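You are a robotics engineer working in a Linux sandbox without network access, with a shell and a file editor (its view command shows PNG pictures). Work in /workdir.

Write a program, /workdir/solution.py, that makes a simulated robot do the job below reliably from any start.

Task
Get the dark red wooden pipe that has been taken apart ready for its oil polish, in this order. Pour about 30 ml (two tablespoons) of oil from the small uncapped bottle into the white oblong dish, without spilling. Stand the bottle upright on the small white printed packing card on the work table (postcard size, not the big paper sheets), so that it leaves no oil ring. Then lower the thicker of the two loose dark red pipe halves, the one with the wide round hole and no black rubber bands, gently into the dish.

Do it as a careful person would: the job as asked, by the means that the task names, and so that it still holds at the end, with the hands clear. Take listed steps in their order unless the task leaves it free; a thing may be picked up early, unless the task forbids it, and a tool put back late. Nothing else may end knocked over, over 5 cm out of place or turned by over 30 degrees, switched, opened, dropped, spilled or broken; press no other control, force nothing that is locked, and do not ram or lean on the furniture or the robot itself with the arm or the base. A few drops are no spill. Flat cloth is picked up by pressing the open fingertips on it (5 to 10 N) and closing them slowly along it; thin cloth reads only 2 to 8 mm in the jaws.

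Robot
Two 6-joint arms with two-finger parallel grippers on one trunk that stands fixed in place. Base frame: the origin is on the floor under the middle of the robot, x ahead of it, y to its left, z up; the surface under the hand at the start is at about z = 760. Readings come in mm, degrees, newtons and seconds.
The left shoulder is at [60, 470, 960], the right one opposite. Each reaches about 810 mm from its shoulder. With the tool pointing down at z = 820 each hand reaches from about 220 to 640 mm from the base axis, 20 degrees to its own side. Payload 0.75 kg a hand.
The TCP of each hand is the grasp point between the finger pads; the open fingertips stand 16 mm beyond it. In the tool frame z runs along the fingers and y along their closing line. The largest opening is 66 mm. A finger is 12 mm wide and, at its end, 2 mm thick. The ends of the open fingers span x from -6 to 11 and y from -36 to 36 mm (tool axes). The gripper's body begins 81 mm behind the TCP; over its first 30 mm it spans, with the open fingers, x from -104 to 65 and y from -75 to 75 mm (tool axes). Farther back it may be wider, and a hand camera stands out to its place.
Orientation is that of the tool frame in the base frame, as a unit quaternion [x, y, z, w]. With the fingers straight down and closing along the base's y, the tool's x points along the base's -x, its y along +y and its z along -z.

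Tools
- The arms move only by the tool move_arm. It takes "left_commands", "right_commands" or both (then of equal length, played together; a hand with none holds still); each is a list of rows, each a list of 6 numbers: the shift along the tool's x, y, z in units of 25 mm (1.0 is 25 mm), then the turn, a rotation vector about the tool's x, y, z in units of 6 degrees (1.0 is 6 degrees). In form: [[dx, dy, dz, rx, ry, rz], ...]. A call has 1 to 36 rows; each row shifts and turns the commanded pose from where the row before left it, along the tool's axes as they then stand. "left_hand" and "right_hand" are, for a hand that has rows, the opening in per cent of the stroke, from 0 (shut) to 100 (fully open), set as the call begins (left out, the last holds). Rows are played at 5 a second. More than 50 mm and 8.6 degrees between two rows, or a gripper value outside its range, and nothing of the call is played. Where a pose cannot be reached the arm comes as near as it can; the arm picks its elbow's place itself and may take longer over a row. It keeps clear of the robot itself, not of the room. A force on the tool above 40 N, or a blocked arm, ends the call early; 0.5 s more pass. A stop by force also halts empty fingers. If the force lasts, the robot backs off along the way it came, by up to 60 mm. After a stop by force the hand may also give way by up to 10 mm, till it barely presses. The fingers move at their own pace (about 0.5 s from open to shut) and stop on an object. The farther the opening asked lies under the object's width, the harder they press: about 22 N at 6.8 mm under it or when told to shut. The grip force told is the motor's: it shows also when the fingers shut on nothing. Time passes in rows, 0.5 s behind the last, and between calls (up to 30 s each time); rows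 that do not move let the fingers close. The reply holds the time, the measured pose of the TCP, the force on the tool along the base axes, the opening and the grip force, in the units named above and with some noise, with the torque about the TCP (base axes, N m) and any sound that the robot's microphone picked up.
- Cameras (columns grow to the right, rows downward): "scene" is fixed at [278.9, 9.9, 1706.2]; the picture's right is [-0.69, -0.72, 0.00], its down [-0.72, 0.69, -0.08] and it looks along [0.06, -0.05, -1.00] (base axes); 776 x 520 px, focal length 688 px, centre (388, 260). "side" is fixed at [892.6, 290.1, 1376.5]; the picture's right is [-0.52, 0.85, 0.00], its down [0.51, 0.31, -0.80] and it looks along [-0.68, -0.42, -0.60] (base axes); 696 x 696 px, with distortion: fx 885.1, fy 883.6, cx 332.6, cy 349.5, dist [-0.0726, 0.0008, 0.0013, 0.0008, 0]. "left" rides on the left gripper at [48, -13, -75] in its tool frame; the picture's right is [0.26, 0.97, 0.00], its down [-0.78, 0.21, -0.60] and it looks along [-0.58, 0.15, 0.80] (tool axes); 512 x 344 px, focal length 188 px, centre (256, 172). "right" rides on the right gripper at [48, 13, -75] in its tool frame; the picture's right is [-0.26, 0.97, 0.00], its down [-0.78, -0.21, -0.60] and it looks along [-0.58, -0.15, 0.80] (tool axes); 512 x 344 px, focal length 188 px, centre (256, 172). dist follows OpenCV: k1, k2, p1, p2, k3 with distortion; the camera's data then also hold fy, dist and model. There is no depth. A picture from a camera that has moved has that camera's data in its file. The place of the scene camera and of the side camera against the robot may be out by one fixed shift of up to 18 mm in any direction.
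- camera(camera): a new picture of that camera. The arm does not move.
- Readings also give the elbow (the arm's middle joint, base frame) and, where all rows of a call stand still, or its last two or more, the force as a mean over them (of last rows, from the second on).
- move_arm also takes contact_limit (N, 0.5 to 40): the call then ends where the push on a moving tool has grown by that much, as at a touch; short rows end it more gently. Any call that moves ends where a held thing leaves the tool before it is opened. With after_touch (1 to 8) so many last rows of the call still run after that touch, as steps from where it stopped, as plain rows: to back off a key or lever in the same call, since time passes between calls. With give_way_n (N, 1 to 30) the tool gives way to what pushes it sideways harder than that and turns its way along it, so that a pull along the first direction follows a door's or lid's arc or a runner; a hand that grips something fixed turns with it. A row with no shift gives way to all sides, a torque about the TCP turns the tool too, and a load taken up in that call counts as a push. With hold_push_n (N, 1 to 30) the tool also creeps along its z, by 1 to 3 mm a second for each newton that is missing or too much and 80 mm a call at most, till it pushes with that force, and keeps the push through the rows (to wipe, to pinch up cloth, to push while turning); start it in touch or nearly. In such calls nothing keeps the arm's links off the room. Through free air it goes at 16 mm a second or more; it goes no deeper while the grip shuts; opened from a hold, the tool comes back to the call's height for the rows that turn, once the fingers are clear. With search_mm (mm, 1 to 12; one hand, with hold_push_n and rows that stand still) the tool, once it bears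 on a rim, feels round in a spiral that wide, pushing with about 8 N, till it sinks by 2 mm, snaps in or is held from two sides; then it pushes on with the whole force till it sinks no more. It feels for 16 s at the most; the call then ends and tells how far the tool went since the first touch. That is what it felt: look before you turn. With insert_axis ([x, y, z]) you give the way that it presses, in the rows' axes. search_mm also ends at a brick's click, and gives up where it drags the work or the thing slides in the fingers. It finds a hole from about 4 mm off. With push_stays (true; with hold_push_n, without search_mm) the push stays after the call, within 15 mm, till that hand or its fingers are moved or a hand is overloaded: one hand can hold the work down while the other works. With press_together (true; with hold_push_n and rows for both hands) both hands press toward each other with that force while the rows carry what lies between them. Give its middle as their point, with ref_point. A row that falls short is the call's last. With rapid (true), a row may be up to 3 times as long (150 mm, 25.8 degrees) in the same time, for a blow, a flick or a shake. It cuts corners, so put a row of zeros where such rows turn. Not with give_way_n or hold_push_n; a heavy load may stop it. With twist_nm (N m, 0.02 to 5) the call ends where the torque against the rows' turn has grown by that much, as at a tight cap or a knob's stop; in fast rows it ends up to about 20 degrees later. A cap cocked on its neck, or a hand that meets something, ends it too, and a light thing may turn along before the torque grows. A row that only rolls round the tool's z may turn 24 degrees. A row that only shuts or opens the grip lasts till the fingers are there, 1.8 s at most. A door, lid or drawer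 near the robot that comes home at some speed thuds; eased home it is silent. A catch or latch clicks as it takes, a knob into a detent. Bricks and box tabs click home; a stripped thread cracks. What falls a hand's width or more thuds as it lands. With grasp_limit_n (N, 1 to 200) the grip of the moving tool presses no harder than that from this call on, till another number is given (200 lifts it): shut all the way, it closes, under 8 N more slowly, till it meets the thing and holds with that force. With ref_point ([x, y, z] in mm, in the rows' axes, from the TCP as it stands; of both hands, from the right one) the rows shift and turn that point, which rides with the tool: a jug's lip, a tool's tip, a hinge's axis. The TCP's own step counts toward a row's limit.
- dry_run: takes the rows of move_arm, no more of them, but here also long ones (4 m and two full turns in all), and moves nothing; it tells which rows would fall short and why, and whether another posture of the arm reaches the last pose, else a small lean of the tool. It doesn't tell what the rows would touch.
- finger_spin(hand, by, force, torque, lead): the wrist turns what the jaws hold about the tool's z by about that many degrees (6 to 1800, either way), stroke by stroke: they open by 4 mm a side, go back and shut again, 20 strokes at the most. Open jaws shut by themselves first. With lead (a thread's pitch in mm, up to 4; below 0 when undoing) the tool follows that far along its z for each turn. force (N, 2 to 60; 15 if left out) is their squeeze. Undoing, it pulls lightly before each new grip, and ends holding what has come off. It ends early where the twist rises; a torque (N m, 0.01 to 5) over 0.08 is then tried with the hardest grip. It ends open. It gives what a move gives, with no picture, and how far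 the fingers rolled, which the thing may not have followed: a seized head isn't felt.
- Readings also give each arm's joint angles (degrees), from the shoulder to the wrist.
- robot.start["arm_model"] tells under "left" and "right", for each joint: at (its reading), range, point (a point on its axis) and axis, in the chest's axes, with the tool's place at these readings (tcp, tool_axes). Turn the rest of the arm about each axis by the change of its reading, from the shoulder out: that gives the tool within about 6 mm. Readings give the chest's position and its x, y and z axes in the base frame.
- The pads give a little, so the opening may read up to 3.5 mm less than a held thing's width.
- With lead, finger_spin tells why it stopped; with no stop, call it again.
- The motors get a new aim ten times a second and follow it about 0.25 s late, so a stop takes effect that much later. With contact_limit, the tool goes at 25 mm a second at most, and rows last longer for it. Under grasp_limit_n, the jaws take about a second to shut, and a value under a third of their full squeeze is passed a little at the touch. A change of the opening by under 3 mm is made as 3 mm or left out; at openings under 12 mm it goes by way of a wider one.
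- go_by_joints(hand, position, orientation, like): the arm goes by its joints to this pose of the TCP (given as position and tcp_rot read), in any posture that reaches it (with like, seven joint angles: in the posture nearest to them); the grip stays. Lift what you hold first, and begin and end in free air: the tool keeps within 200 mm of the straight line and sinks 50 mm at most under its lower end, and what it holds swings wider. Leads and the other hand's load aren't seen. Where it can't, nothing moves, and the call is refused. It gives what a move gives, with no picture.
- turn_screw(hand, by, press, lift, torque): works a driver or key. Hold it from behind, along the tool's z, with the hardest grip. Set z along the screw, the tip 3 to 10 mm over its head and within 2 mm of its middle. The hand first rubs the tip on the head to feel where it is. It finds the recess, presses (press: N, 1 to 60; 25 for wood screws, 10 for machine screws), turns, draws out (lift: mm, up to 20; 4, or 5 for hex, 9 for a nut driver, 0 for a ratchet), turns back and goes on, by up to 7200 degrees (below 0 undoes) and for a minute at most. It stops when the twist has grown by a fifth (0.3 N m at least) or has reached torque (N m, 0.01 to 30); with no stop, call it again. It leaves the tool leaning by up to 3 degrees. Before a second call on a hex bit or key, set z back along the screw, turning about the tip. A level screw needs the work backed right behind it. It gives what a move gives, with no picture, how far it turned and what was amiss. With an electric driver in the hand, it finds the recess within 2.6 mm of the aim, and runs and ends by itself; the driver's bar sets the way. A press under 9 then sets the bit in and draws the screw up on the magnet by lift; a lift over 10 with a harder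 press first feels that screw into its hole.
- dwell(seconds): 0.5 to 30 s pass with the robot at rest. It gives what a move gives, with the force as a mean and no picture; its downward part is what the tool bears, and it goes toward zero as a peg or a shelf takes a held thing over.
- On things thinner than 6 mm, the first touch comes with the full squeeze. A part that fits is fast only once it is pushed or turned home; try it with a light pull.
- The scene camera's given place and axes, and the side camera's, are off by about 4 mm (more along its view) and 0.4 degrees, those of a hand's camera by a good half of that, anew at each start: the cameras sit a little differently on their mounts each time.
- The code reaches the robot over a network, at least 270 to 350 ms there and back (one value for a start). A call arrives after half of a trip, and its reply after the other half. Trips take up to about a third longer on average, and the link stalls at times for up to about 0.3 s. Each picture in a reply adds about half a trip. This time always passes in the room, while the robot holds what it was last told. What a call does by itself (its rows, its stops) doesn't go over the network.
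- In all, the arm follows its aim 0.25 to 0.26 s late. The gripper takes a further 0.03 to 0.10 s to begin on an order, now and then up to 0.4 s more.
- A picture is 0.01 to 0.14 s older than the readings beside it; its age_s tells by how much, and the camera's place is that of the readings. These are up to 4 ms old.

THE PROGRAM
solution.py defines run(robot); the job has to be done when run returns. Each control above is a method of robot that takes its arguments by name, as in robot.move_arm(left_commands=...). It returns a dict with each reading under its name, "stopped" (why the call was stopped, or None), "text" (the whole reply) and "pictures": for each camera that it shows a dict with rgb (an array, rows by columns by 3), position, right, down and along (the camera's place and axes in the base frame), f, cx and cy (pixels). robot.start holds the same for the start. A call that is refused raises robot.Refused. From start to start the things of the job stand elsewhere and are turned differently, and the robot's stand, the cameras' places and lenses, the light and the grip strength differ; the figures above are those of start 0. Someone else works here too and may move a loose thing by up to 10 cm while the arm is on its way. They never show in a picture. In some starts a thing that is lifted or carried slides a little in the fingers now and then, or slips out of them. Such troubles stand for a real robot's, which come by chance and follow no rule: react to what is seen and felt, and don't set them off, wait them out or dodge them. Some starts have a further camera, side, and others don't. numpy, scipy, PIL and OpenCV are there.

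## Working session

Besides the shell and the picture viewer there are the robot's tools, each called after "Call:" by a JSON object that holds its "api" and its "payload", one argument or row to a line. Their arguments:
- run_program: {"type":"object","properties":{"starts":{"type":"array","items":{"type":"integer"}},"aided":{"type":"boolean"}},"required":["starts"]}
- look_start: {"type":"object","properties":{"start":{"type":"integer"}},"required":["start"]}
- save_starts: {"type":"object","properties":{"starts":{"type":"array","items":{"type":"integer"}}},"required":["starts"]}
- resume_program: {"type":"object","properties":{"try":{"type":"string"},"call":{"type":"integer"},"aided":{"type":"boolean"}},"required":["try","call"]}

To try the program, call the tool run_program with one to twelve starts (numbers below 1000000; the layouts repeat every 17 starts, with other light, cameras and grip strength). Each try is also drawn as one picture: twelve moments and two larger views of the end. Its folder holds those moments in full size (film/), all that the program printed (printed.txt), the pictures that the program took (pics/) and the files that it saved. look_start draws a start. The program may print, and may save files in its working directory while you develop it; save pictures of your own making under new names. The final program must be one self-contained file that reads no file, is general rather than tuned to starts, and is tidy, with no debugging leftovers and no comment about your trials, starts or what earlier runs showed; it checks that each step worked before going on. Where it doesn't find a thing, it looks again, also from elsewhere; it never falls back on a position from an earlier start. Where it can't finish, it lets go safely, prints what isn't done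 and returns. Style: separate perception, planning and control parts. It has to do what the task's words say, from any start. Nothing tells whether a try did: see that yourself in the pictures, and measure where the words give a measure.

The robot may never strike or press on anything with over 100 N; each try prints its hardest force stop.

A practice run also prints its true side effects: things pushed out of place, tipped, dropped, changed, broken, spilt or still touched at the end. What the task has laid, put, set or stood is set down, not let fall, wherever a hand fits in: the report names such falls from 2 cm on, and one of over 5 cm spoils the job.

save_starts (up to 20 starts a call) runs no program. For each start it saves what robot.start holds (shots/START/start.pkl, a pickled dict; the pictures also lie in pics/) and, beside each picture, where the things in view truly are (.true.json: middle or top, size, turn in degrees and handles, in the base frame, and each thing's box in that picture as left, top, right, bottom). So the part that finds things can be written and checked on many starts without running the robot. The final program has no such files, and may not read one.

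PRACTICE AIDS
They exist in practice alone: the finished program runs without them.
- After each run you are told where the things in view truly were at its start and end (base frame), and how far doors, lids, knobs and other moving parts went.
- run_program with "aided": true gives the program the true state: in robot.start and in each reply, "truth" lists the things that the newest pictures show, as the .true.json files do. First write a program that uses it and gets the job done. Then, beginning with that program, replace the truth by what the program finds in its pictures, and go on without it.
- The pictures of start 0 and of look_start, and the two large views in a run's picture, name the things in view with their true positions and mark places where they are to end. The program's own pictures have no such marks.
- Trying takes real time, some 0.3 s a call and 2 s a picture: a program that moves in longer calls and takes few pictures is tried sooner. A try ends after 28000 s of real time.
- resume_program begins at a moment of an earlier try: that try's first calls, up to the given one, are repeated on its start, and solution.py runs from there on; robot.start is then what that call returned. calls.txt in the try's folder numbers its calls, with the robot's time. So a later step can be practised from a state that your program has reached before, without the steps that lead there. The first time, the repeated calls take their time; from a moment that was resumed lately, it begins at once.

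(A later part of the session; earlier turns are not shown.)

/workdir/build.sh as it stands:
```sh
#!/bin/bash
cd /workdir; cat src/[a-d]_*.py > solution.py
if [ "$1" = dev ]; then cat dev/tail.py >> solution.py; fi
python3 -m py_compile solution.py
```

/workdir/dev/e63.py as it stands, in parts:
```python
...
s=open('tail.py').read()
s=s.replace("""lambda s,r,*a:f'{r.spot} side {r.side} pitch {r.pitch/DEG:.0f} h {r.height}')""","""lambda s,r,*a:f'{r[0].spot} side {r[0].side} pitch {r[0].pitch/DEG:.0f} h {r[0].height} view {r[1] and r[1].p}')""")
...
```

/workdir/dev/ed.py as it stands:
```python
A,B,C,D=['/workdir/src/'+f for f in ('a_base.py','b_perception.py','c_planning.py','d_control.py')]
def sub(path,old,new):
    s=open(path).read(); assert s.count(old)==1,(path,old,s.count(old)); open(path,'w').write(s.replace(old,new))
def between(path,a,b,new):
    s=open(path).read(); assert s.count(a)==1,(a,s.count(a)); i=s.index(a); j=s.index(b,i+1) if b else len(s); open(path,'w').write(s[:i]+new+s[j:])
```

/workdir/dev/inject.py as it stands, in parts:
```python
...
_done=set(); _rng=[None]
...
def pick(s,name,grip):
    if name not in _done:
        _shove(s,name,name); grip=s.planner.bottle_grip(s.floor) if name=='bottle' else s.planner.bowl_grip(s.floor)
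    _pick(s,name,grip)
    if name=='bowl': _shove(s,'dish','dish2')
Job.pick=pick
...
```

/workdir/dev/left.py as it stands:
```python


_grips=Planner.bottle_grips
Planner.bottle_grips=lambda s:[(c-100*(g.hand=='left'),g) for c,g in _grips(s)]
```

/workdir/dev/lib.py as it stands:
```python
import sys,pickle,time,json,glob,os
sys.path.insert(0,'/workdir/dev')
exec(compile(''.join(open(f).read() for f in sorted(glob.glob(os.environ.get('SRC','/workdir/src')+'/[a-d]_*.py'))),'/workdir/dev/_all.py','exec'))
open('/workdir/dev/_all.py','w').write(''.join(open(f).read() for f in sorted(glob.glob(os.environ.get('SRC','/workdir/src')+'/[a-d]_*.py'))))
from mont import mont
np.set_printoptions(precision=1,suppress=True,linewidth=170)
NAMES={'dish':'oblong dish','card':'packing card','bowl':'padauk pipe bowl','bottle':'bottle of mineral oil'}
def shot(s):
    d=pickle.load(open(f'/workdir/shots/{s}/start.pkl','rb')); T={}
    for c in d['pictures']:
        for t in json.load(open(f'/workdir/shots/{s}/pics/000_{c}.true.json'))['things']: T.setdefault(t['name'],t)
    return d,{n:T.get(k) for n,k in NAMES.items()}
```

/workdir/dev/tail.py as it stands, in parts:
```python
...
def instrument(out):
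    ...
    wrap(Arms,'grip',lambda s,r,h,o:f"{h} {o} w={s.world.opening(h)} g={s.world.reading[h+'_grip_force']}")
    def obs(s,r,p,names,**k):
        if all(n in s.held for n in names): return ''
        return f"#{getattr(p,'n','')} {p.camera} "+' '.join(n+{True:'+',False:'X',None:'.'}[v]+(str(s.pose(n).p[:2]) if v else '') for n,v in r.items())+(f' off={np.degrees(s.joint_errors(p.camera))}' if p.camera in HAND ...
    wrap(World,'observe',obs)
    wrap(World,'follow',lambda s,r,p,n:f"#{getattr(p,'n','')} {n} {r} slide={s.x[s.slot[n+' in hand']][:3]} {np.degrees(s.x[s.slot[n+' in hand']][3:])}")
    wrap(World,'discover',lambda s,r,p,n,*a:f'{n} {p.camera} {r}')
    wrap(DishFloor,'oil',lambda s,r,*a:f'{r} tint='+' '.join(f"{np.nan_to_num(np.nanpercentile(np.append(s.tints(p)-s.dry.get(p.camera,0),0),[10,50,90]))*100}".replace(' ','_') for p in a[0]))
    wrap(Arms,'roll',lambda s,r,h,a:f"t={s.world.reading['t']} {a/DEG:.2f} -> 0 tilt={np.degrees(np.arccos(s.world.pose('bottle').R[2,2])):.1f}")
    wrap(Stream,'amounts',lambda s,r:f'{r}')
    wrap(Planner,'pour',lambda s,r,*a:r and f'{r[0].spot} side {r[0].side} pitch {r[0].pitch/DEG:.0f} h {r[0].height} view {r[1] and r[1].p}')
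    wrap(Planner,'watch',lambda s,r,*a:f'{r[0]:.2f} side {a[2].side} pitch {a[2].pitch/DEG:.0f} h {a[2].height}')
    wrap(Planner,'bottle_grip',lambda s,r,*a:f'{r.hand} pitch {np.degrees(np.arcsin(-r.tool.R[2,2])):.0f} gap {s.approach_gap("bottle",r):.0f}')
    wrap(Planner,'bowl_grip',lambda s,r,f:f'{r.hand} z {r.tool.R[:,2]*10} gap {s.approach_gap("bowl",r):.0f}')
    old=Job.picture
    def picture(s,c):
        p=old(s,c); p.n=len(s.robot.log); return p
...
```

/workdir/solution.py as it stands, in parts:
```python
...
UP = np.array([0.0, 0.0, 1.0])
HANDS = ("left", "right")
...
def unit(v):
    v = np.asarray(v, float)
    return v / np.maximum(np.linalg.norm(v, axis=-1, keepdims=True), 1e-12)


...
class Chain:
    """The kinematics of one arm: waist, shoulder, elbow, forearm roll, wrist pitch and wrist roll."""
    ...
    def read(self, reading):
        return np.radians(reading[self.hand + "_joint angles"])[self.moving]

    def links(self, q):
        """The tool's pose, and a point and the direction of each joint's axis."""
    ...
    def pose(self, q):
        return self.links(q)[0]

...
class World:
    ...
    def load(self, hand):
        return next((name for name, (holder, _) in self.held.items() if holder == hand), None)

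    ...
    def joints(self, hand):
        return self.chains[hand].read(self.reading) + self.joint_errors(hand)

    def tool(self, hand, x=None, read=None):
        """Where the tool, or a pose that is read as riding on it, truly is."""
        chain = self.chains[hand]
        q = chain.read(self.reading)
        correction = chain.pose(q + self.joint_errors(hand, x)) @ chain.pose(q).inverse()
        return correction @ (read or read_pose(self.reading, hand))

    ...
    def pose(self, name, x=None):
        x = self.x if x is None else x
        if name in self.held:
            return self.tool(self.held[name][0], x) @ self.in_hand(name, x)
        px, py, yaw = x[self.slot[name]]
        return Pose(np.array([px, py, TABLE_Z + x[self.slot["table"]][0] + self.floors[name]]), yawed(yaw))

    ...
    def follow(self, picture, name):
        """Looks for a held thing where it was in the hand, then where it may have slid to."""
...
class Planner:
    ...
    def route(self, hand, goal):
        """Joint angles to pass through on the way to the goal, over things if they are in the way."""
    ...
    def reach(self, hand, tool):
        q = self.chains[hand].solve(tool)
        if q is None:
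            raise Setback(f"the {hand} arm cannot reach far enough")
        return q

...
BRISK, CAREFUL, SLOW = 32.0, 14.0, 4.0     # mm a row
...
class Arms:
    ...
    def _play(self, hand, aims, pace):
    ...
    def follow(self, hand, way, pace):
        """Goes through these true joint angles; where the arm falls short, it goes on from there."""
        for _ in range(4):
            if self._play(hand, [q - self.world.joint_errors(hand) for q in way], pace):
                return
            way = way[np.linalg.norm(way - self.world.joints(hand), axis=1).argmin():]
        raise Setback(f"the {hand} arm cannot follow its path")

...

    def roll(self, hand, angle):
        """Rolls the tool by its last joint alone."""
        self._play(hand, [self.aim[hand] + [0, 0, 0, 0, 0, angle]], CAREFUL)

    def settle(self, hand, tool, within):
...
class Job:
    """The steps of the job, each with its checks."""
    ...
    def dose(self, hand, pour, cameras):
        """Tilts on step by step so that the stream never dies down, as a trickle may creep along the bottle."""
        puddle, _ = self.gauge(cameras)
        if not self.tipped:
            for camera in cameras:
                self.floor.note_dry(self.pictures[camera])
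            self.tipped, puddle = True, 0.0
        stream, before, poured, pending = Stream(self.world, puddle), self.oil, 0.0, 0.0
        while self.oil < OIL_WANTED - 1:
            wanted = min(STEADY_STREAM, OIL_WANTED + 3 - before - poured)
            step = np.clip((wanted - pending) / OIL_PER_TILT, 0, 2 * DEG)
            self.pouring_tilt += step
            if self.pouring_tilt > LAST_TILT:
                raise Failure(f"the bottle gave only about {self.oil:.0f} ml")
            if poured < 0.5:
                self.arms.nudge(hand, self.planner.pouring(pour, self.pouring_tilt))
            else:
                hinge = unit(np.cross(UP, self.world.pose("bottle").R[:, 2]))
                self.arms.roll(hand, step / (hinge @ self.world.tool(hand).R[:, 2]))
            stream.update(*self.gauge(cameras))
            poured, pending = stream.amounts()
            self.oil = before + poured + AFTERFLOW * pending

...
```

Call:
{"api": "run_program", "payload": {
  "starts": [290,291,297,304]
}}

```text
start 290: the program ran to its end; ended at 158 s after 92 calls; force stops 0; side effects: none; picture: runs/026_start290/film.png
truly, at the start (base frame, mm): bottle of mineral oil middle [348.0, -78.0, 821.0], turned -72.0 degrees; oblong dish middle [402.0, 112.0, 768.0], turned -90.0 degrees; packing card middle [455.0, -76.0, 761.0], turned 2.0 degrees; padauk pipe bowl middle [310.0, 90.0, 777.0], turned -90.0 degrees; padauk pipe stem middle [424.0, 77.0, 775.0], turned 83.0 degrees; blue polishing cloth middle [454.0, 134.0, 772.0], its own corners [[425.0, 155.0, 767.0], [434.0, 107.0, 770.0], [480.0, 115.0, 764.0], [475.0, 163.0, 767.0]], 93% lying open; pat of beeswax middle [389.0, 30.0, 768.0], turned -128.0 degrees; lid middle [490.0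, -250.0, 767.0], turned -90.0 degrees; bloodwood pipe stem middle [629.0, 237.0, 794.0], turned -27.0 degrees; bloodwood pipe bowl middle [629.0, 237.0, 778.0], turned -27.0 degrees; walnut pipe stem middle [691.0, 213.0, 795.0], turned -35.0 degrees; paper towel middle [665.0, 35.0, 760.0], its own corners [[525.0, 285.0, 761.0], [525.0, -215.0, 762.0], [805.0, -215.0, 763.0], [805.0, 285.0, 760.0]], 100% lying open; walnut pipe bowl middle [691.0, 213.0, 779.0], turned -35.0 degrees
truly, at the end (base frame, mm): bottle of mineral oil middle [455.0, -76.0, 823.0], turned -64.0 degrees; oblong dish middle [402.0, 112.0, 768.0], turned -90.0 degrees; packing card middle [455.0, -76.0, 761.0], turned 3.0 degrees; padauk pipe bowl middle [310.0, 90.0, 777.0], turned -90.0 degrees; lid middle [490.0, -250.0, 767.0], turned -90.0 degrees; blue polishing cloth middle [454.0, 134.0, 772.0], its own corners [[425.0, 155.0, 766.0], [435.0, 107.0, 767.0], [479.0, 115.0, 764.0], [474.0, 163.0, 768.0]], 91% lying open; padauk pipe stem middle [424.0, 77.0, 775.0], turned 83.0 degrees; bar of buffing compound middle [670.0, -390.0, 771.0], turned -76.0 degrees
Stopped, as the bottle gave only about 14 ml. Not done: pour the oil; stand the bottle on the card; lower the pipe bowl into the dish.

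start 291: the program ran to its end; ended at 169 s after 95 calls; force stops 0; side effects: none; picture: runs/026_start291/film.png
truly, at the start (base frame, mm): bottle of mineral oil middle [396.0, -61.0, 821.0], turned 159.0 degrees; oblong dish middle [435.0, 110.0, 768.0], turned -90.0 degrees; packing card middle [479.0, -111.0, 761.0], turned -84.0 degrees; padauk pipe bowl middle [303.0, 154.0, 777.0], turned 161.0 degrees; pat of beeswax middle [422.0, 28.0, 768.0], turned -127.0 degrees; bloodwood pipe stem middle [629.0, 237.0, 794.0], turned -27.0 degrees; blue polishing cloth middle [487.0, 132.0, 772.0], its own corners [[458.0, 153.0, 767.0], [467.0, 105.0, 770.0], [513.0, 113.0, 764.0], [508.0, 161.0, 767.0]], 94% lying open; rubber ring middle [630.0, 220.0, 785.0]; bloodwood pipe bowl middle [629.0, 237.0, 778.0], turned -27.0 degrees; padauk pipe stem middle [457.0, 75.0, 775.0], turned 84.0 degrees; lid middle [490.0, -250.0, 767.0], turned -90.0 degrees; walnut pipe stem middle [691.0, 213.0, 795.0], turned -35.0 degrees; rubber ring middle [690.0, 197.0, 785.0]; walnut pipe bowl middle [691.0, 213.0, 779.0], turned -35.0 degrees; order list middle [706.0, 268.0, 761.0], its own corners [[560.0, 367.0, 760.0], [574.0, 152.0, 761.0], [852.0, 169.0, 760.0], [838.0, 385.0, 760.0]], 100% lying open; maple pipe stem middle [736.0, 194.0, 794.0], turned -28.0 degrees
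truly, at the end (base frame, mm): bottle of mineral oil middle [482.0, -111.0, 823.0], turned 151.0 degrees; oblong dish middle [435.0, 110.0, 768.0], turned -90.0 degrees; packing card middle [479.0, -111.0, 761.0], turned -84.0 degrees; padauk pipe bowl middle [303.0, 154.0, 777.0], turned 161.0 degrees; lid middle [490.0, -250.0, 767.0], turned -90.0 degrees; blue polishing cloth middle [487.0, 132.0, 771.0], its own corners [[458.0, 153.0, 766.0], [468.0, 105.0, 766.0], [512.0, 113.0, 764.0], [507.0, 161.0, 767.0]], 92% lying open; bloodwood pipe stem middle [629.0, 237.0, 794.0], turned -27.0 degrees; bloodwood pipe bowl middle [629.0, 237.0, 778.0], turned -27.0 degrees; rubber ring middle [630.0, 220.0, 785.0]; padauk pipe stem middle [457.0, 75.0, 775.0], turned 84.0 degrees; bar of buffing compound middle [670.0, -390.0, 771.0], turned -76.0 degrees
Stopped, as the bottle gave only about 16 ml. Not done: pour the oil; stand the bottle on the card; lower the pipe bowl into the dish.

start 297: the program ran to its end; ended at 239 s after 120 calls; force stops 0; side effects: none; picture: runs/026_start297/film.png
truly, at the start (base frame, mm): bottle of mineral oil middle [295.0, -100.0, 821.0], turned -90.0 degrees; oblong dish middle [385.0, 110.0, 768.0], turned -90.0 degrees; packing card middle [415.0, -110.0, 761.0], turned -90.0 degrees; padauk pipe bowl middle [260.0, 90.0, 777.0], turned -90.0 degrees; blue polishing cloth middle [437.0, 132.0, 772.0], its own corners [[408.0, 153.0, 767.0], [417.0, 105.0, 770.0], [463.0, 113.0, 764.0], [458.0, 161.0, 767.0]], 94% lying open; padauk pipe stem middle [407.0, 75.0, 775.0], turned 84.0 degrees; lid middle [440.0, -250.0, 767.0], turned -90.0 degrees; pat of beeswax middle [372.0, 28.0, 768.0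], turned -127.0 degrees; bloodwood pipe stem middle [579.0, 237.0, 794.0], turned -27.0 degrees; bloodwood pipe bowl middle [579.0, 237.0, 778.0], turned -27.0 degrees; walnut pipe stem middle [641.0, 213.0, 795.0], turned -35.0 degrees; walnut pipe bowl middle [641.0, 213.0, 779.0], turned -35.0 degrees; lid middle [635.0, -275.0, 780.0], turned -78.0 degrees; tin of paste wax middle [635.0, -275.0, 770.0], turned -78.0 degrees; paper towel middle [615.0, 35.0, 760.0], its own corners [[475.0, 285.0, 761.0], [475.0, -215.0, 762.0], [755.0, -215.0, 763.0], [755.0, 285.0, 760.0]], 100% lying open; maple pipe stem middle [686.0, 194.0, 794.0], turned -28.0 degrees
truly, at the end (base frame, mm): bottle of mineral oil middle [411.0, -107.0, 823.0], turned -69.0 degrees; oblong dish middle [385.0, 110.0, 768.0], turned -90.0 degrees; packing card middle [415.0, -110.0, 761.0], turned -90.0 degrees; padauk pipe bowl middle [380.0, 176.0, 782.0], turned 120.0 degrees; lid middle [440.0, -250.0, 767.0], turned -90.0 degrees; bloodwood pipe stem middle [579.0, 237.0, 794.0], turned -27.0 degrees; blue polishing cloth middle [437.0, 133.0, 771.0], its own corners [[408.0, 154.0, 766.0], [417.0, 105.0, 766.0], [461.0, 113.0, 764.0], [457.0, 162.0, 767.0]], 92% lying open; bar of buffing compound middle [620.0, -390.0, 771.0], turned -76.0 degrees; bloodwood pipe bowl middle [579.0, 237.0, 778.0], turned -27.0 degrees; rubber ring middle [580.0, 220.0, 785.0]; yellow rag middle [601.0, -536.0, 762.0], its own corners [[531.0, -483.0, 762.0], [546.0, -604.0, 761.0], [667.0, -585.0, 765.0], [648.0, -467.0, 763.0]], 95% lying open; lid middle [635.0, -275.0, 780.0], turned -78.0 degrees; left eye shield of the buffer middle [752.0, -400.0, 954.0], turned to -0.0 degrees (shut 0.0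, open 95.0); padauk pipe stem middle [407.0, 76.0, 775.0], turned 84.0 degrees; tin of paste wax middle [635.0, -275.0, 770.0], turned -78.0 degrees; walnut pipe stem middle [641.0, 213.0, 795.0], turned -35.0 degrees
truly, parts that move: left eye shield of the buffer turns from 0 (shut) to 95 (open) degrees: -0 at the start, -0 to -0 on the way, -0 at the end
The dish holds about 30 ml of oil.
The job is done.

start 304: the program ran to its end; ended at 163 s after 90 calls; force stops 0; side effects: none; picture: runs/026_start304/film.png
truly, at the start (base frame, mm): bottle of mineral oil middle [328.0, -99.0, 821.0], turned 62.0 degrees; oblong dish middle [426.0, 106.0, 768.0], turned -87.0 degrees; packing card middle [439.0, -102.0, 761.0], turned 100.0 degrees; padauk pipe bowl middle [302.0, 130.0, 777.0], turned 68.0 degrees; pat of beeswax middle [417.0, 24.0, 768.0], turned -125.0 degrees; padauk pipe stem middle [449.0, 72.0, 775.0], turned 86.0 degrees; blue polishing cloth middle [477.0, 131.0, 772.0], its own corners [[447.0, 150.0, 767.0], [458.0, 103.0, 770.0], [503.0, 112.0, 764.0], [497.0, 160.0, 767.0]], 94% lying open; lid middle [490.0, -250.0, 767.0], turned -90.0 degrees
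truly, at the end (base frame, mm): bottle of mineral oil middle [443.0, -99.0, 823.0], turned 74.0 degrees; oblong dish middle [426.0, 106.0, 768.0], turned -87.0 degrees; packing card middle [439.0, -102.0, 761.0], turned 100.0 degrees; padauk pipe bowl middle [302.0, 130.0, 777.0], turned 68.0 degrees; lid middle [490.0, -250.0, 767.0], turned -90.0 degrees; blue polishing cloth middle [477.0, 131.0, 772.0], its own corners [[447.0, 150.0, 766.0], [458.0, 103.0, 768.0], [503.0, 113.0, 764.0], [496.0, 161.0, 767.0]], 92% lying open; bloodwood pipe stem middle [629.0, 237.0, 794.0], turned -27.0 degrees; bloodwood pipe bowl middle [629.0, 237.0, 778.0], turned -27.0 degrees; rubber ring middle [630.0, 220.0, 785.0]; bar of buffing compound middle [670.0, -390.0, 771.0], turned -76.0 degrees; padauk pipe stem middle [449.0, 72.0, 775.0], turned 86.0 degrees
Stopped, as the bottle gave only about 5 ml. Not done: pour the oil; stand the bottle on the card; lower the pipe bowl into the dish.
```

```bash
cd /workdir; for r in 290 304 297; do echo == $r; grep "^pour:\|^bottle_grip" runs/026_start$r/dbg.txt; grep "^oil\|^roll\|^amounts\|tilt=[6789]" runs/026_start$r/dbg.txt | sed 's/ tint=.*//; s/p=\[.*lack/lack/; s/ F=.*tilt/ tilt/' | tr '\n' ' ' | sed 's/nudge/\nnudge/g; s/roll/\nroll/g' | cut -c1-190; echo; done
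```

```text
== 290
bottle_grip: left pitch 30 gap 21
pour: [61.  4.  4.] side -1 pitch 18 h 88 view None [3.3s]
oil: [0. 0.] oil: [0. 0.] 
nudge: l t=90.8 lack=[ 1.1  2.  -0.5] 0.5d q=[ 49.  26. 133.  -1. -52.  80.] tilt=72.1 oil: [0. 0.] amounts: [0. 0.] 
nudge: l t=92.7 lack=[-0.6 -0.9 -0.1] 0.4d q=[ 49.  27. 133.   0. -52.  82.] tilt=74.1 oil: [0. 0.] amounts: [0. 0.] 
nudge: l t=94.6 lack=[-0.2 -1.3  1.1] 0.2d q=[ 49.  27. 133.   0. -53.  85.] tilt=76.1 oil: [0. 0.] amounts: [0. 0.] 
nudge: l t=96.5 lack=[-0.5 -0.3 -1.6] 0.3d q=[ 49.  27. 133.  -0. -53.  87.] tilt=78.2 oil: [0. 0.] amounts: [0. 0.] 
nudge: l t=98.4 lack=[-0.2 -0.8  0.3] 0.2d q=[ 49.  28. 133.  -0. -52.  90.] tilt=79.8 oil: [0. 0.] amounts: [0. 0.] 
nudge: l t=100.3 lack=[-0.4  0.1  1.3] 0.4d q=[ 49.  29. 132.  -0. -53.  92.] tilt=82.2 oil: [0.2 0.4] amounts: [0.  0.1] 
nudge: l t=102.2 lack=[-0.2  0.  -0.4] 0.3d q=[ 49.  29. 132.  -0. -53.  94.] tilt=83.7 oil: [4.2 4.6] amounts: [3.9 7.8] 
roll: t=104.1 -0.57 -> 0 tilt=83.7 oil: [ 9.8 10.3] amounts: [8.6 5.6] 
roll: t=106.2 -1.11 -> 0 tilt=83.1 oil: [12.7 13.2] amounts: [11.8  1.2] 
roll: t=108.0 -2.22 -> 0 tilt=81.0 oil: [13.8 14.2] amounts: [12.9  0. ] 
roll: t=109.9 -2.42 -> 0 tilt=79.2 oil: [14.3 14.7] amounts: [13.4  0. ] 
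roll: t=111.7 -2.41 -> 0 tilt=77.1 oil: [14.8 15.2] amounts: [13.7  0. ] 
roll: t=113.6 -2.39 -> 0 tilt=75.2 oil: [14.8 15.3] amounts: [14.  0.] 
roll: t=115.5 -2.38 -> 0 tilt=73.1 oil: [14.7 15.3] amounts: [14.2  0. ] 
roll: t=117.3 -2.37 -> 0 tilt=71.0 oil: [14.7 15.3] amounts: [14.3  0. ] 
roll: t=119.2 -2.36 -> 0 tilt=68.8 oil: [14.8 15.3] amounts: [14.4  0. ] 

== 304
bottle_grip: left pitch 30 gap 22
pour: [61.  4.  4.] side 1 pitch 18 h 88 view None [4.5s]
oil: [0. 0.] 
nudge: l t=93.4 lack=[ 0.5 -0.1 -1.3] 0.2d q=[ 32.  28. 129.  -0. -48. -78.] tilt=70.1 oil: [0. 0.] 
nudge: l t=95.6 lack=[-0.9 -1.4  0.3] 0.2d q=[ 32.  29. 128.  -0. -49. -80.] tilt=71.9 oil: [0. 0.] amounts: [0. 0.] 
nudge: l t=97.7 lack=[-1.4 -1.4 -0.6] 0.4d q=[ 32.  29. 128.   0. -49. -83.] tilt=74.1 oil: [0. 0.] amounts: [0. 0.] 
nudge: l t=99.6 lack=[0.4 0.8 0.2] 0.3d q=[ 33.  29. 128.   0. -50. -85.] tilt=76.1 oil: [0. 0.] amounts: [0. 0.] 
nudge: l t=101.6 lack=[ 0.9  2.2 -0.4] 0.5d q=[ 33.  29. 128.  -0. -49. -87.] tilt=77.9 oil: [0. 0.] amounts: [0. 0.] 
nudge: l t=103.7 lack=[ 0.4  0.6 -0.9] 0.2d q=[ 33.  30. 127.   0. -50. -90.] tilt=80.2 oil: [0. 0.] amounts: [0. 0.] 
nudge: l t=105.6 lack=[-0.1 -0.5  1. ] 0.2d q=[ 32.  30. 127.   0. -50. -92.] tilt=82.1 oil: [0. 0.] amounts: [0. 0.] 
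nudge: l t=107.6 lack=[-0.1 -0.7 -1. ] 0.4d q=[ 32.  31. 127.  -0. -50. -94.] tilt=83.7 oil: [0. 0.] amounts: [0. 0.] 
nudge: l t=109.8 lack=[-1.  -2.   1.6] 0.5d q=[ 32.  31. 127.   0. -50. -97.] tilt=86.1 oil: [1.4 1.6] amounts: [0.9 3. ] 
roll: t=111.8 1.80 -> 0 tilt=84.9 oil: [5.1 5.2] amounts: [4.5 0.7] 
roll: t=113.8 2.40 -> 0 tilt=83.2 oil: [4.4 4.6] amounts: [4.6 0. ] 
roll: t=115.8 2.45 -> 0 tilt=80.9 oil: [4.6 5. ] amounts: [4.7 0. ] 
roll: t=117.8 2.43 -> 0 tilt=79.1 oil: [4.6 5. ] amounts: [4.8 0. ] 
roll: t=119.9 2.42 -> 0 tilt=77.3 oil: [4.8 5.1] amounts: [4.8 0. ] 
roll: t=121.8 2.40 -> 0 tilt=75.2 oil: [4.8 5.1] amounts: [4.8 0. ] 
roll: t=123.7 2.40 -> 0 tilt=73.1 oil: [4.9 5.2] amounts: [4.9 0. ] 

== 297
bottle_grip: left pitch 36 gap 19
pour: [61.  4.  4.] side 1 pitch 28 h 88 view None [4.1s]
oil: [ 0. 14.] 
nudge: l t=99.0 lack=[-0.4  0.8  0.2] 0.8d q=[ 35.  21. 132.  -0. -35. -86.] tilt=70.6 oil: [ 0.  13.8] 
nudge: l t=101.0 lack=[-0.6 -0.3 -0.8] 0.2d q=[ 34.  21. 131.   0. -35. -88.] tilt=72.0 oil: [ 0.  13.4] amounts: [1.5 5.4] 
roll: t=103.1 1.35 -> 0 tilt=71.2 oil: [ 0.  13.8] amounts: [0.9 0.5] 
roll: t=104.9 2.75 -> 0 tilt=69.4 oil: [ 0. 14.] amounts: [0.8 0. ] 
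roll: t=106.9 2.77 -> 0 tilt=67.2 oil: [ 0.  14.3] amounts: [0.8 0. ] 
roll: t=108.8 2.74 -> 0 tilt=65.4 oil: [ 0.  13.4] amounts: [0.8 0. ] 
roll: t=110.6 2.72 -> 0 tilt=63.2 oil: [ 0.  12.6] amounts: [0.7 0. ] 
roll: t=112.5 2.70 -> 0 tilt=61.2 oil: [ 0.  10.9] amounts: [0.5 0. ] 
roll: t=114.4 2.68 -> 0 tilt=59.3 oil: [0.  9.2] amounts: [0.4 0. ] 
nudge: l t=119.0 lack=[ 1.  -2.1  0.2] 0.6d q=[  35.   24.  129.   -0.  -36. -109.] tilt=86.6 oil: [4.3 6. ] amounts: [ 5.1 18.1] 
roll: t=121.1 0.00 -> 0 tilt=86.7 oil: [20.1 20.2] amounts: [19.5 16.8] 
roll: t=123.0 0.00 -> 0 tilt=86.7 oil: [22.3 22.4] amounts: [25.8 10.6] oil: [ 0.  36.6] 
```

```bash
cd /workdir/dev; cat > e66.py <<'EOF'
from ed import *
sub(D,'''    def roll(self, hand, angle):
        """Rolls the tool by its last joint alone."""
        self._play(hand, [self.aim[hand] + [0, 0, 0, 0, 0, angle]], CAREFUL)
''','''    def roll(self, hand, hinge, angle):
        """Turns the tool this far about the hinge by its last joint alone, which keeps the arm from jerking."""
        axis = self.chains[hand].links(self.world.joints(hand))[2][Chain.WRIST_ROLL]
        self._play(hand, [self.aim[hand] + [0, 0, 0, 0, 0, angle / (hinge @ axis)]], CAREFUL)
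''')
sub(D,'''                hinge = unit(np.cross(UP, self.world.pose("bottle").R[:, 2]))
                self.arms.roll(hand, step / (hinge @ self.world.tool(hand).R[:, 2]))
''','''                self.arms.roll(hand, unit(np.cross(UP, self.world.pose("bottle").R[:, 2])), step)
''')
sub('tail.py',"lambda s,r,h,a:f\"t=","lambda s,r,h,_,a:f\"t=")
EOF
python3 e66.py; python3 - <<'EOF'
from lib import *
d,T=shot(102)
for h in HANDS:
    c=Chain(d,h); P,pts,ax=c.links(c.zero); print(h,(ax@P.R).round(2).tolist(), c.read(d).round(2))
EOF
cd ..; ./build.sh dev; cat dev/left.py >> solution.py; python3 -m py_compile solution.py
```

```text
left [[-0.01, -0.01, 1.0], [-0.77, 0.64, -0.0], [-0.77, 0.64, -0.0], [0.63, 0.77, 0.08], [-0.77, 0.64, 0.0], [-0.0, -0.0, -1.0]] [0.9 0.2 1.4 0.  1.6 0.9]
right [[0.0, -0.01, -1.0], [0.79, 0.61, -0.0], [0.79, 0.61, -0.0], [-0.61, 0.79, 0.12], [0.79, 0.61, -0.0], [0.0, 0.0, 1.0]] [ 0.9  0.3  1.4 -0.   1.4  0.9]
```

Call:
{"api": "run_program", "payload": {
  "starts": [307,308,314,321]
}}

```text
start 307: the program ran to its end; ended at 231 s after 128 calls; force stops 0; side effects: none; picture: runs/027_start307/film.png
truly, at the start (base frame, mm): bottle of mineral oil middle [348.0, -78.0, 821.0], turned -72.0 degrees; oblong dish middle [402.0, 112.0, 768.0], turned -90.0 degrees; packing card middle [455.0, -76.0, 761.0], turned 2.0 degrees; padauk pipe bowl middle [310.0, 90.0, 777.0], turned -90.0 degrees; pat of beeswax middle [389.0, 30.0, 768.0], turned -128.0 degrees; padauk pipe stem middle [424.0, 77.0, 775.0], turned 83.0 degrees; lid middle [490.0, -250.0, 767.0], turned -90.0 degrees; blue polishing cloth middle [454.0, 134.0, 772.0], its own corners [[425.0, 155.0, 767.0], [434.0, 107.0, 770.0], [480.0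, 115.0, 764.0], [475.0, 163.0, 767.0]], 93% lying open; paper towel middle [665.0, 35.0, 760.0], its own corners [[525.0, 285.0, 761.0], [525.0, -215.0, 762.0], [805.0, -215.0, 763.0], [805.0, 285.0, 760.0]], 100% lying open; bloodwood pipe stem middle [629.0, 237.0, 794.0], turned -27.0 degrees; rubber ring middle [630.0, 220.0, 785.0]; bloodwood pipe bowl middle [629.0, 237.0, 778.0], turned -27.0 degrees; rubber ring middle [709.0, -14.0, 762.0]; lid middle [685.0, -275.0, 780.0], turned -78.0 degrees; tin of paste wax middle [685.0, -275.0, 770.0], turned -78.0 degrees
truly, at the end (base frame, mm): bottle of mineral oil middle [454.0, -78.0, 823.0], turned -61.0 degrees; oblong dish middle [402.0, 112.0, 768.0], turned -90.0 degrees; packing card middle [455.0, -76.0, 761.0], turned 3.0 degrees; padauk pipe bowl middle [402.0, 181.0, 782.0], turned 149.0 degrees; lid middle [490.0, -250.0, 767.0], turned -90.0 degrees; blue polishing cloth middle [454.0, 134.0, 771.0], its own corners [[425.0, 155.0, 766.0], [435.0, 107.0, 766.0], [478.0, 115.0, 764.0], [474.0, 163.0, 767.0]], 90% lying open; bloodwood pipe stem middle [629.0, 237.0, 794.0], turned -27.0 degrees; padauk pipe stem middle [424.0, 77.0, 775.0], turned 83.0 degrees; bloodwood pipe bowl middle [629.0, 237.0, 778.0], turned -27.0 degrees; rubber ring middle [630.0, 220.0, 785.0]; bar of buffing compound middle [670.0, -390.0, 771.0], turned -76.0 degrees
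The dish holds about 29 ml of oil.
The job is done.

start 308: the program ran to its end; ended at 219 s after 123 calls; force stops 0; side effects: none; picture: runs/027_start308/film.png
truly, at the start (base frame, mm): bottle of mineral oil middle [396.0, -61.0, 821.0], turned 159.0 degrees; oblong dish middle [435.0, 110.0, 768.0], turned -90.0 degrees; packing card middle [479.0, -111.0, 761.0], turned -84.0 degrees; padauk pipe bowl middle [303.0, 154.0, 777.0], turned 161.0 degrees; pat of beeswax middle [422.0, 28.0, 768.0], turned -127.0 degrees; padauk pipe stem middle [457.0, 75.0, 775.0], turned 84.0 degrees; lid middle [490.0, -250.0, 767.0], turned -90.0 degrees; blue polishing cloth middle [487.0, 132.0, 772.0], its own corners [[458.0, 153.0, 767.0], [467.0, 105.0, 770.0], [513.0, 113.0, 764.0], [508.0, 161.0, 767.0]], 94% lying open; bloodwood pipe stem middle [629.0, 237.0, 794.0], turned -27.0 degrees; bloodwood pipe bowl middle [629.0, 237.0, 778.0], turned -27.0 degrees; paper towel middle [665.0, 35.0, 760.0], its own corners [[525.0, 285.0, 761.0], [525.0, -215.0, 762.0], [805.0, -215.0, 763.0], [805.0, 285.0, 760.0]], 100% lying open; walnut pipe stem middle [691.0, 213.0, 795.0], turned -35.0 degrees
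truly, at the end (base frame, mm): bottle of mineral oil middle [476.0, -110.0, 823.0], turned 151.0 degrees; oblong dish middle [435.0, 110.0, 768.0], turned -90.0 degrees; packing card middle [479.0, -111.0, 761.0], turned -84.0 degrees; padauk pipe bowl middle [431.0, 177.0, 782.0], turned 151.0 degrees; lid middle [490.0, -250.0, 767.0], turned -90.0 degrees; blue polishing cloth middle [487.0, 132.0, 771.0], its own corners [[458.0, 153.0, 766.0], [468.0, 105.0, 766.0], [511.0, 113.0, 764.0], [507.0, 161.0, 767.0]], 91% lying open; bloodwood pipe stem middle [629.0, 237.0, 794.0], turned -27.0 degrees; bloodwood pipe bowl middle [629.0, 237.0, 778.0], turned -27.0 degrees; padauk pipe stem middle [457.0, 75.0, 775.0], turned 84.0 degrees
The dish holds about 30 ml of oil.
The job is done.

start 314: the program ran to its end; ended at 320 s after 157 calls; force stops 0; side effects: none; picture: runs/027_start314/film.png
truly, at the start (base frame, mm): bottle of mineral oil middle [295.0, -100.0, 821.0], turned -90.0 degrees; oblong dish middle [385.0, 110.0, 768.0], turned -90.0 degrees; packing card middle [415.0, -110.0, 761.0], turned -90.0 degrees; padauk pipe bowl middle [260.0, 90.0, 777.0], turned -90.0 degrees; blue polishing cloth middle [437.0, 132.0, 772.0], its own corners [[408.0, 153.0, 767.0], [417.0, 105.0, 770.0], [463.0, 113.0, 764.0], [458.0, 161.0, 767.0]], 94% lying open; pat of beeswax middle [372.0, 28.0, 768.0], turned -127.0 degrees; padauk pipe stem middle [407.0, 75.0, 775.0], turned 84.0 degrees; bloodwood pipe stem middle [579.0, 237.0, 794.0], turned -27.0 degrees; lid middle [440.0, -250.0, 767.0], turned -90.0 degrees; rubber ring middle [580.0, 220.0, 785.0]; bloodwood pipe bowl middle [579.0, 237.0, 778.0], turned -27.0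 degrees; walnut pipe stem middle [641.0, 213.0, 795.0], turned -35.0 degrees; rubber ring middle [640.0, 197.0, 785.0]; walnut pipe bowl middle [641.0, 213.0, 779.0], turned -35.0 degrees; order list middle [656.0, 268.0, 761.0], its own corners [[510.0, 367.0, 760.0], [524.0, 152.0, 761.0], [802.0, 169.0, 760.0], [788.0, 385.0, 760.0]], 100% lying open; maple pipe stem middle [686.0, 194.0, 794.0], turned -28.0 degrees
truly, at the end (base frame, mm): bottle of mineral oil middle [416.0, -110.0, 823.0], turned -57.0 degrees; oblong dish middle [385.0, 110.0, 768.0], turned -90.0 degrees; packing card middle [415.0, -110.0, 761.0], turned -90.0 degrees; padauk pipe bowl middle [385.0, 174.0, 782.0], turned 150.0 degrees; lid middle [440.0, -250.0, 767.0], turned -90.0 degrees; bloodwood pipe stem middle [579.0, 237.0, 794.0], turned -27.0 degrees; blue polishing cloth middle [437.0, 132.0, 771.0], its own corners [[408.0, 153.0, 766.0], [418.0, 105.0, 766.0], [461.0, 113.0, 763.0], [457.0, 161.0, 767.0]], 91% lying open; bloodwood pipe bowl middle [579.0, 237.0, 778.0], turned -27.0 degrees; rubber ring middle [580.0, 220.0, 785.0]; bar of buffing compound middle [620.0, -390.0, 771.0], turned -76.0 degrees; yellow rag middle [601.0, -536.0, 762.0], its own corners [[531.0, -483.0, 762.0], [546.0, -604.0, 761.0], [667.0, -585.0, 765.0], [648.0, -467.0, 763.0]], 95% lying open; lid middle [635.0, -275.0, 780.0], turned -78.0 degrees; left eye shield of the buffer middle [752.0, -400.0, 954.0], turned to -0.0 degrees (shut 0.0, open 95.0); padauk pipe stem middle [407.0, 75.0, 775.0], turned 84.0 degrees; tin of paste wax middle [635.0, -275.0, 770.0], turned -78.0 degrees; walnut pipe stem middle [641.0, 213.0, 795.0], turned -35.0 degrees
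truly, parts that move: left eye shield of the buffer turns from 0 (shut) to 95 (open) degrees: -0 at the start, -0 to -0 on the way, -0 at the end
Trying again, as the bottle slid in the fingers.
The dish holds about 30 ml of oil.
The job is done.

start 321: the program ran to its end; ended at 224 s after 121 calls; force stops 0; side effects: none; picture: runs/027_start321/film.png
truly, at the start (base frame, mm): bottle of mineral oil middle [328.0, -99.0, 821.0], turned 62.0 degrees; oblong dish middle [426.0, 106.0, 768.0], turned -87.0 degrees; packing card middle [439.0, -102.0, 761.0], turned 100.0 degrees; padauk pipe bowl middle [302.0, 130.0, 777.0], turned 68.0 degrees; pat of beeswax middle [417.0, 24.0, 768.0], turned -125.0 degrees; padauk pipe stem middle [449.0, 72.0, 775.0], turned 86.0 degrees; lid middle [490.0, -250.0, 767.0], turned -90.0 degrees; blue polishing cloth middle [477.0, 131.0, 772.0], its own corners [[447.0, 150.0, 767.0], [458.0, 103.0, 770.0], [503.0, 112.0, 764.0], [497.0, 160.0, 767.0]], 94% lying open
truly, at the end (base frame, mm): bottle of mineral oil middle [440.0, -102.0, 823.0], turned 66.0 degrees; oblong dish middle [426.0, 106.0, 768.0], turned -87.0 degrees; packing card middle [439.0, -102.0, 761.0], turned 100.0 degrees; padauk pipe bowl middle [417.0, 174.0, 782.0], turned 152.0 degrees; lid middle [490.0, -250.0, 767.0], turned -90.0 degrees; blue polishing cloth middle [477.0, 131.0, 771.0], its own corners [[447.0, 150.0, 766.0], [459.0, 103.0, 766.0], [502.0, 113.0, 764.0], [495.0, 160.0, 767.0]], 91% lying open; bloodwood pipe stem middle [629.0, 237.0, 794.0], turned -27.0 degrees; bloodwood pipe bowl middle [629.0, 237.0, 778.0], turned -27.0 degrees; rubber ring middle [630.0, 220.0, 785.0]; bar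 of buffing compound middle [670.0, -390.0, 771.0], turned -76.0 degrees; padauk pipe stem middle [449.0, 72.0, 775.0], turned 86.0 degrees
The dish holds about 29 ml of oil.
The job is done.
```

```bash
cd /workdir; python3 - <<'EOF'
import glob,re,numpy as np
for d in sorted(glob.glob('runs/01[678]*')+glob.glob('runs/02[4-7]*')):
    try: t=open(d+'/dbg.txt').read()
    except: continue
    out={}
    for n in ('bottle','bowl'):
        v=[]
        for m in re.finditer(r'follow: #(\d+) %s (\w+) slide=\[(.*?)\] \[(.*?)\]'%n,t):
            a=np.array(m[3].split(),float); b=np.array(m[4].split(),float); v.append(f"{np.linalg.norm(a):.0f}/{np.linalg.norm(b):.0f}"+('' if m[2]=='True' else '?'))
        out[n]=v
    big=any(float(x.split('/')[0])>4 or float(x.split('/')[1].strip('?'))>5 for n in out for x in out[n])
    p=open(d+'/printed.txt').read()
    if big or 'slip' in p: print(d[5:],' '.join(out['bottle']),' | ',' '.join(out['bowl']),'SLIP'*p.count('slipped'))
EOF
```

```text
016_start212 0/0? 0/0? 1/0 1/0 2/1 6/1 6/1 6/1  |  2/1 1/1 3/2 3/2 3/2 
016_start213 0/0 3/1 28/4 1/0 1/1 4/2 4/2 1/1 2/1 2/1 2/1  |  1/0 2/4 3/8 5/18 5/19 4/21 7/29 8/29 8/33 SLIPSLIP
016_start214 1/1 36/6 36/6 36/6 1/1 1/1 2/3 2/3 4/4 4/4 4/4 4/4 4/4 4/4 4/4  |  0/0 0/0 2/5 2/5 2/5 SLIP
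016_start216 0/0 0/0 4/3 6/2 6/2 6/2 6/2 6/2  |  2/1 2/1 2/4 3/4 3/7 
016_start217 2/1 2/2 2/2 2/2 2/2 2/2 2/2 2/2  |  0/0 0/0 1/9 2/9 1/9 
016_start218 1/1 1/0 1/0 1/1 1/1 3/2 4/3 3/3  |  1/1 1/1 2/5 3/5 3/8 
016_start219 2/0 2/1 2/1 2/1 2/1 2/1 2/1 2/1  |  1/1 1/1 1/1 2/1 3/8 
017_start221 1/1 1/1 1/1 1/1 1/1 3/1 4/2 4/2 4/2  |  1/1 1/1 3/5 4/5 4/6 
017_start223 1/1 1/1 1/1 1/1 1/2 1/2 1/2 1/2 1/2  |  1/0 1/0 1/0 1/1 1/8 
017_start228 3/1 3/1 3/1 3/1 3/1 3/1 3/1 3/1 3/1  |  2/6 2/7 2/7 2/7 2/7 
017_start234 1/1 1/2 2/2 2/2 5/4 4/3 4/3 4/3 4/3  |  0/0 0/0 0/0 0/0 0/8 
017_start236 0/0 0/1 0/1 0/1 0/1 0/1 0/1 1/3 1/3  |  1/1 1/1 1/1 2/1 2/8 
018_start238 1/1 1/1 1/1 1/1 1/2 4/4 9/7 9/8 11/9  |  2/1 2/1 2/1 2/1 2/1 
018_start241 1/1 1/1? 1/1? 32/11 2/1 2/1? 29/15 28/15 1/0 24/7 24/7 24/7 1/0 21/3 21/3 21/3 1/0 3/4 3/4 3/4 8/6 11/9 11/9 11/9 11/9  |  0/0 0/0 3/1 3/1 3/1 
018_start248 0/0 2/1 1/1 4/7 4/7 4/7 4/7 4/5 4/5 4/5 4/5  |  1/0 1/0 3/4 3/4 3/4 2/8 2/8 2/8 SLIPSLIP
018_start249 0/0? 0/0? 1/1 1/1 1/1 6/5 6/5 6/5 6/5  |  1/0 1/0 3/7 4/8 4/7 
018_start251 0/1 1/1 0/1 1/1 1/1 1/1 1/1 1/1 1/1  |  2/1 2/1 2/1 2/2 3/9 
018_start256 2/2 2/1 2/1 2/2 5/5 5/5 5/6 7/8 7/8  |  1/1 1/1 4/1 5/1 4/1 
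024_start241 1/1 36/13 35/15 35/15 2/0 2/0 2/0 2/1 3/4 3/4 3/4 3/4 3/4  |  1/0 1/0 3/1 3/1 3/1 
024_start262 1/1 1/1 1/1 1/1 1/1 1/1 1/1 1/1 1/1  |  2/0 2/1 2/6 2/6 2/6 
024_start270 1/1 1/1 1/1 1/1 1/1 1/1 1/1 4/2 4/2  |  1/0 2/0 3/8 3/8 3/8 
025_start274 2/1 2/4 2/4 1/4 1/3 2/3 1/3 2/3 2/3 1/3  |  1/0 1/0 1/0 1/1 1/1 1/8 
025_start277 0/1 0/1 1/3 3/1 3/1 9/5 10/5 12/5 12/5 12/5  |  3/1 3/1 4/13 4/13 4/13 
025_start285 1/1 1/1 1/1 1/1 1/1 1/1 1/1 1/1 1/1 1/1  |  1/1 1/1 1/1 2/1 2/9 
026_start297 3/4 2/4 1/1 1/1 5/4 4/3 4/4 4/4 4/4  |  0/1 1/1 2/1 2/1 2/1 
027_start307 2/1 2/1 2/1 2/0 2/1 5/1 5/1 4/1 4/1  |  1/0 1/0 3/0 3/1 3/0 
027_start308 4/1 4/1 4/1 4/1 7/1 5/2 5/3 5/3 5/3  |  2/1 2/2 2/2 2/2 2/8 
027_start314 0/1 21/6 21/6 21/6 2/4 2/4 2/4 1/4 3/4 2/2 2/2 2/2 2/2  |  1/1 0/1 2/3 2/3 2/3 
027_start321 2/1 2/1 2/1 2/1 3/1 2/1 4/2 4/2 4/2  |  1/0 1/0 2/9 2/10 2/10 
```

```bash
cd /workdir; cat > dev/drop.py <<'EOF'


_go=Job.go
def go(s,hand,tool):
    if s.world.load(hand)=='bowl' and 'drop' not in _done:
        _done.add('drop'); share=_rng[0].choice([0.05,0.3,0.9]); q=s.world.joints(hand); goal=s.planner.route(hand,s.planner.reach(hand,tool))[0]
        s.arms.follow(hand,[q+share*(goal-q)],CAREFUL); print('DROP at',share)
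        s.robot.move_arm(**{hand+'_commands':[[0.]*6]*3,hand+'_hand':50}); s.robot.move_arm(**{hand+'_commands':[[0.]*6]*3,hand+'_hand':0})
    _go(s,hand,tool)
Job.go=go
EOF
./build.sh dev; cat dev/inject.py dev/drop.py >> solution.py; sed -i "s/    if name=='bowl': _shove(s,'dish','dish2')/    pass/" solution.py; python3 -m py_compile solution.py
```

```text
(no output)
```

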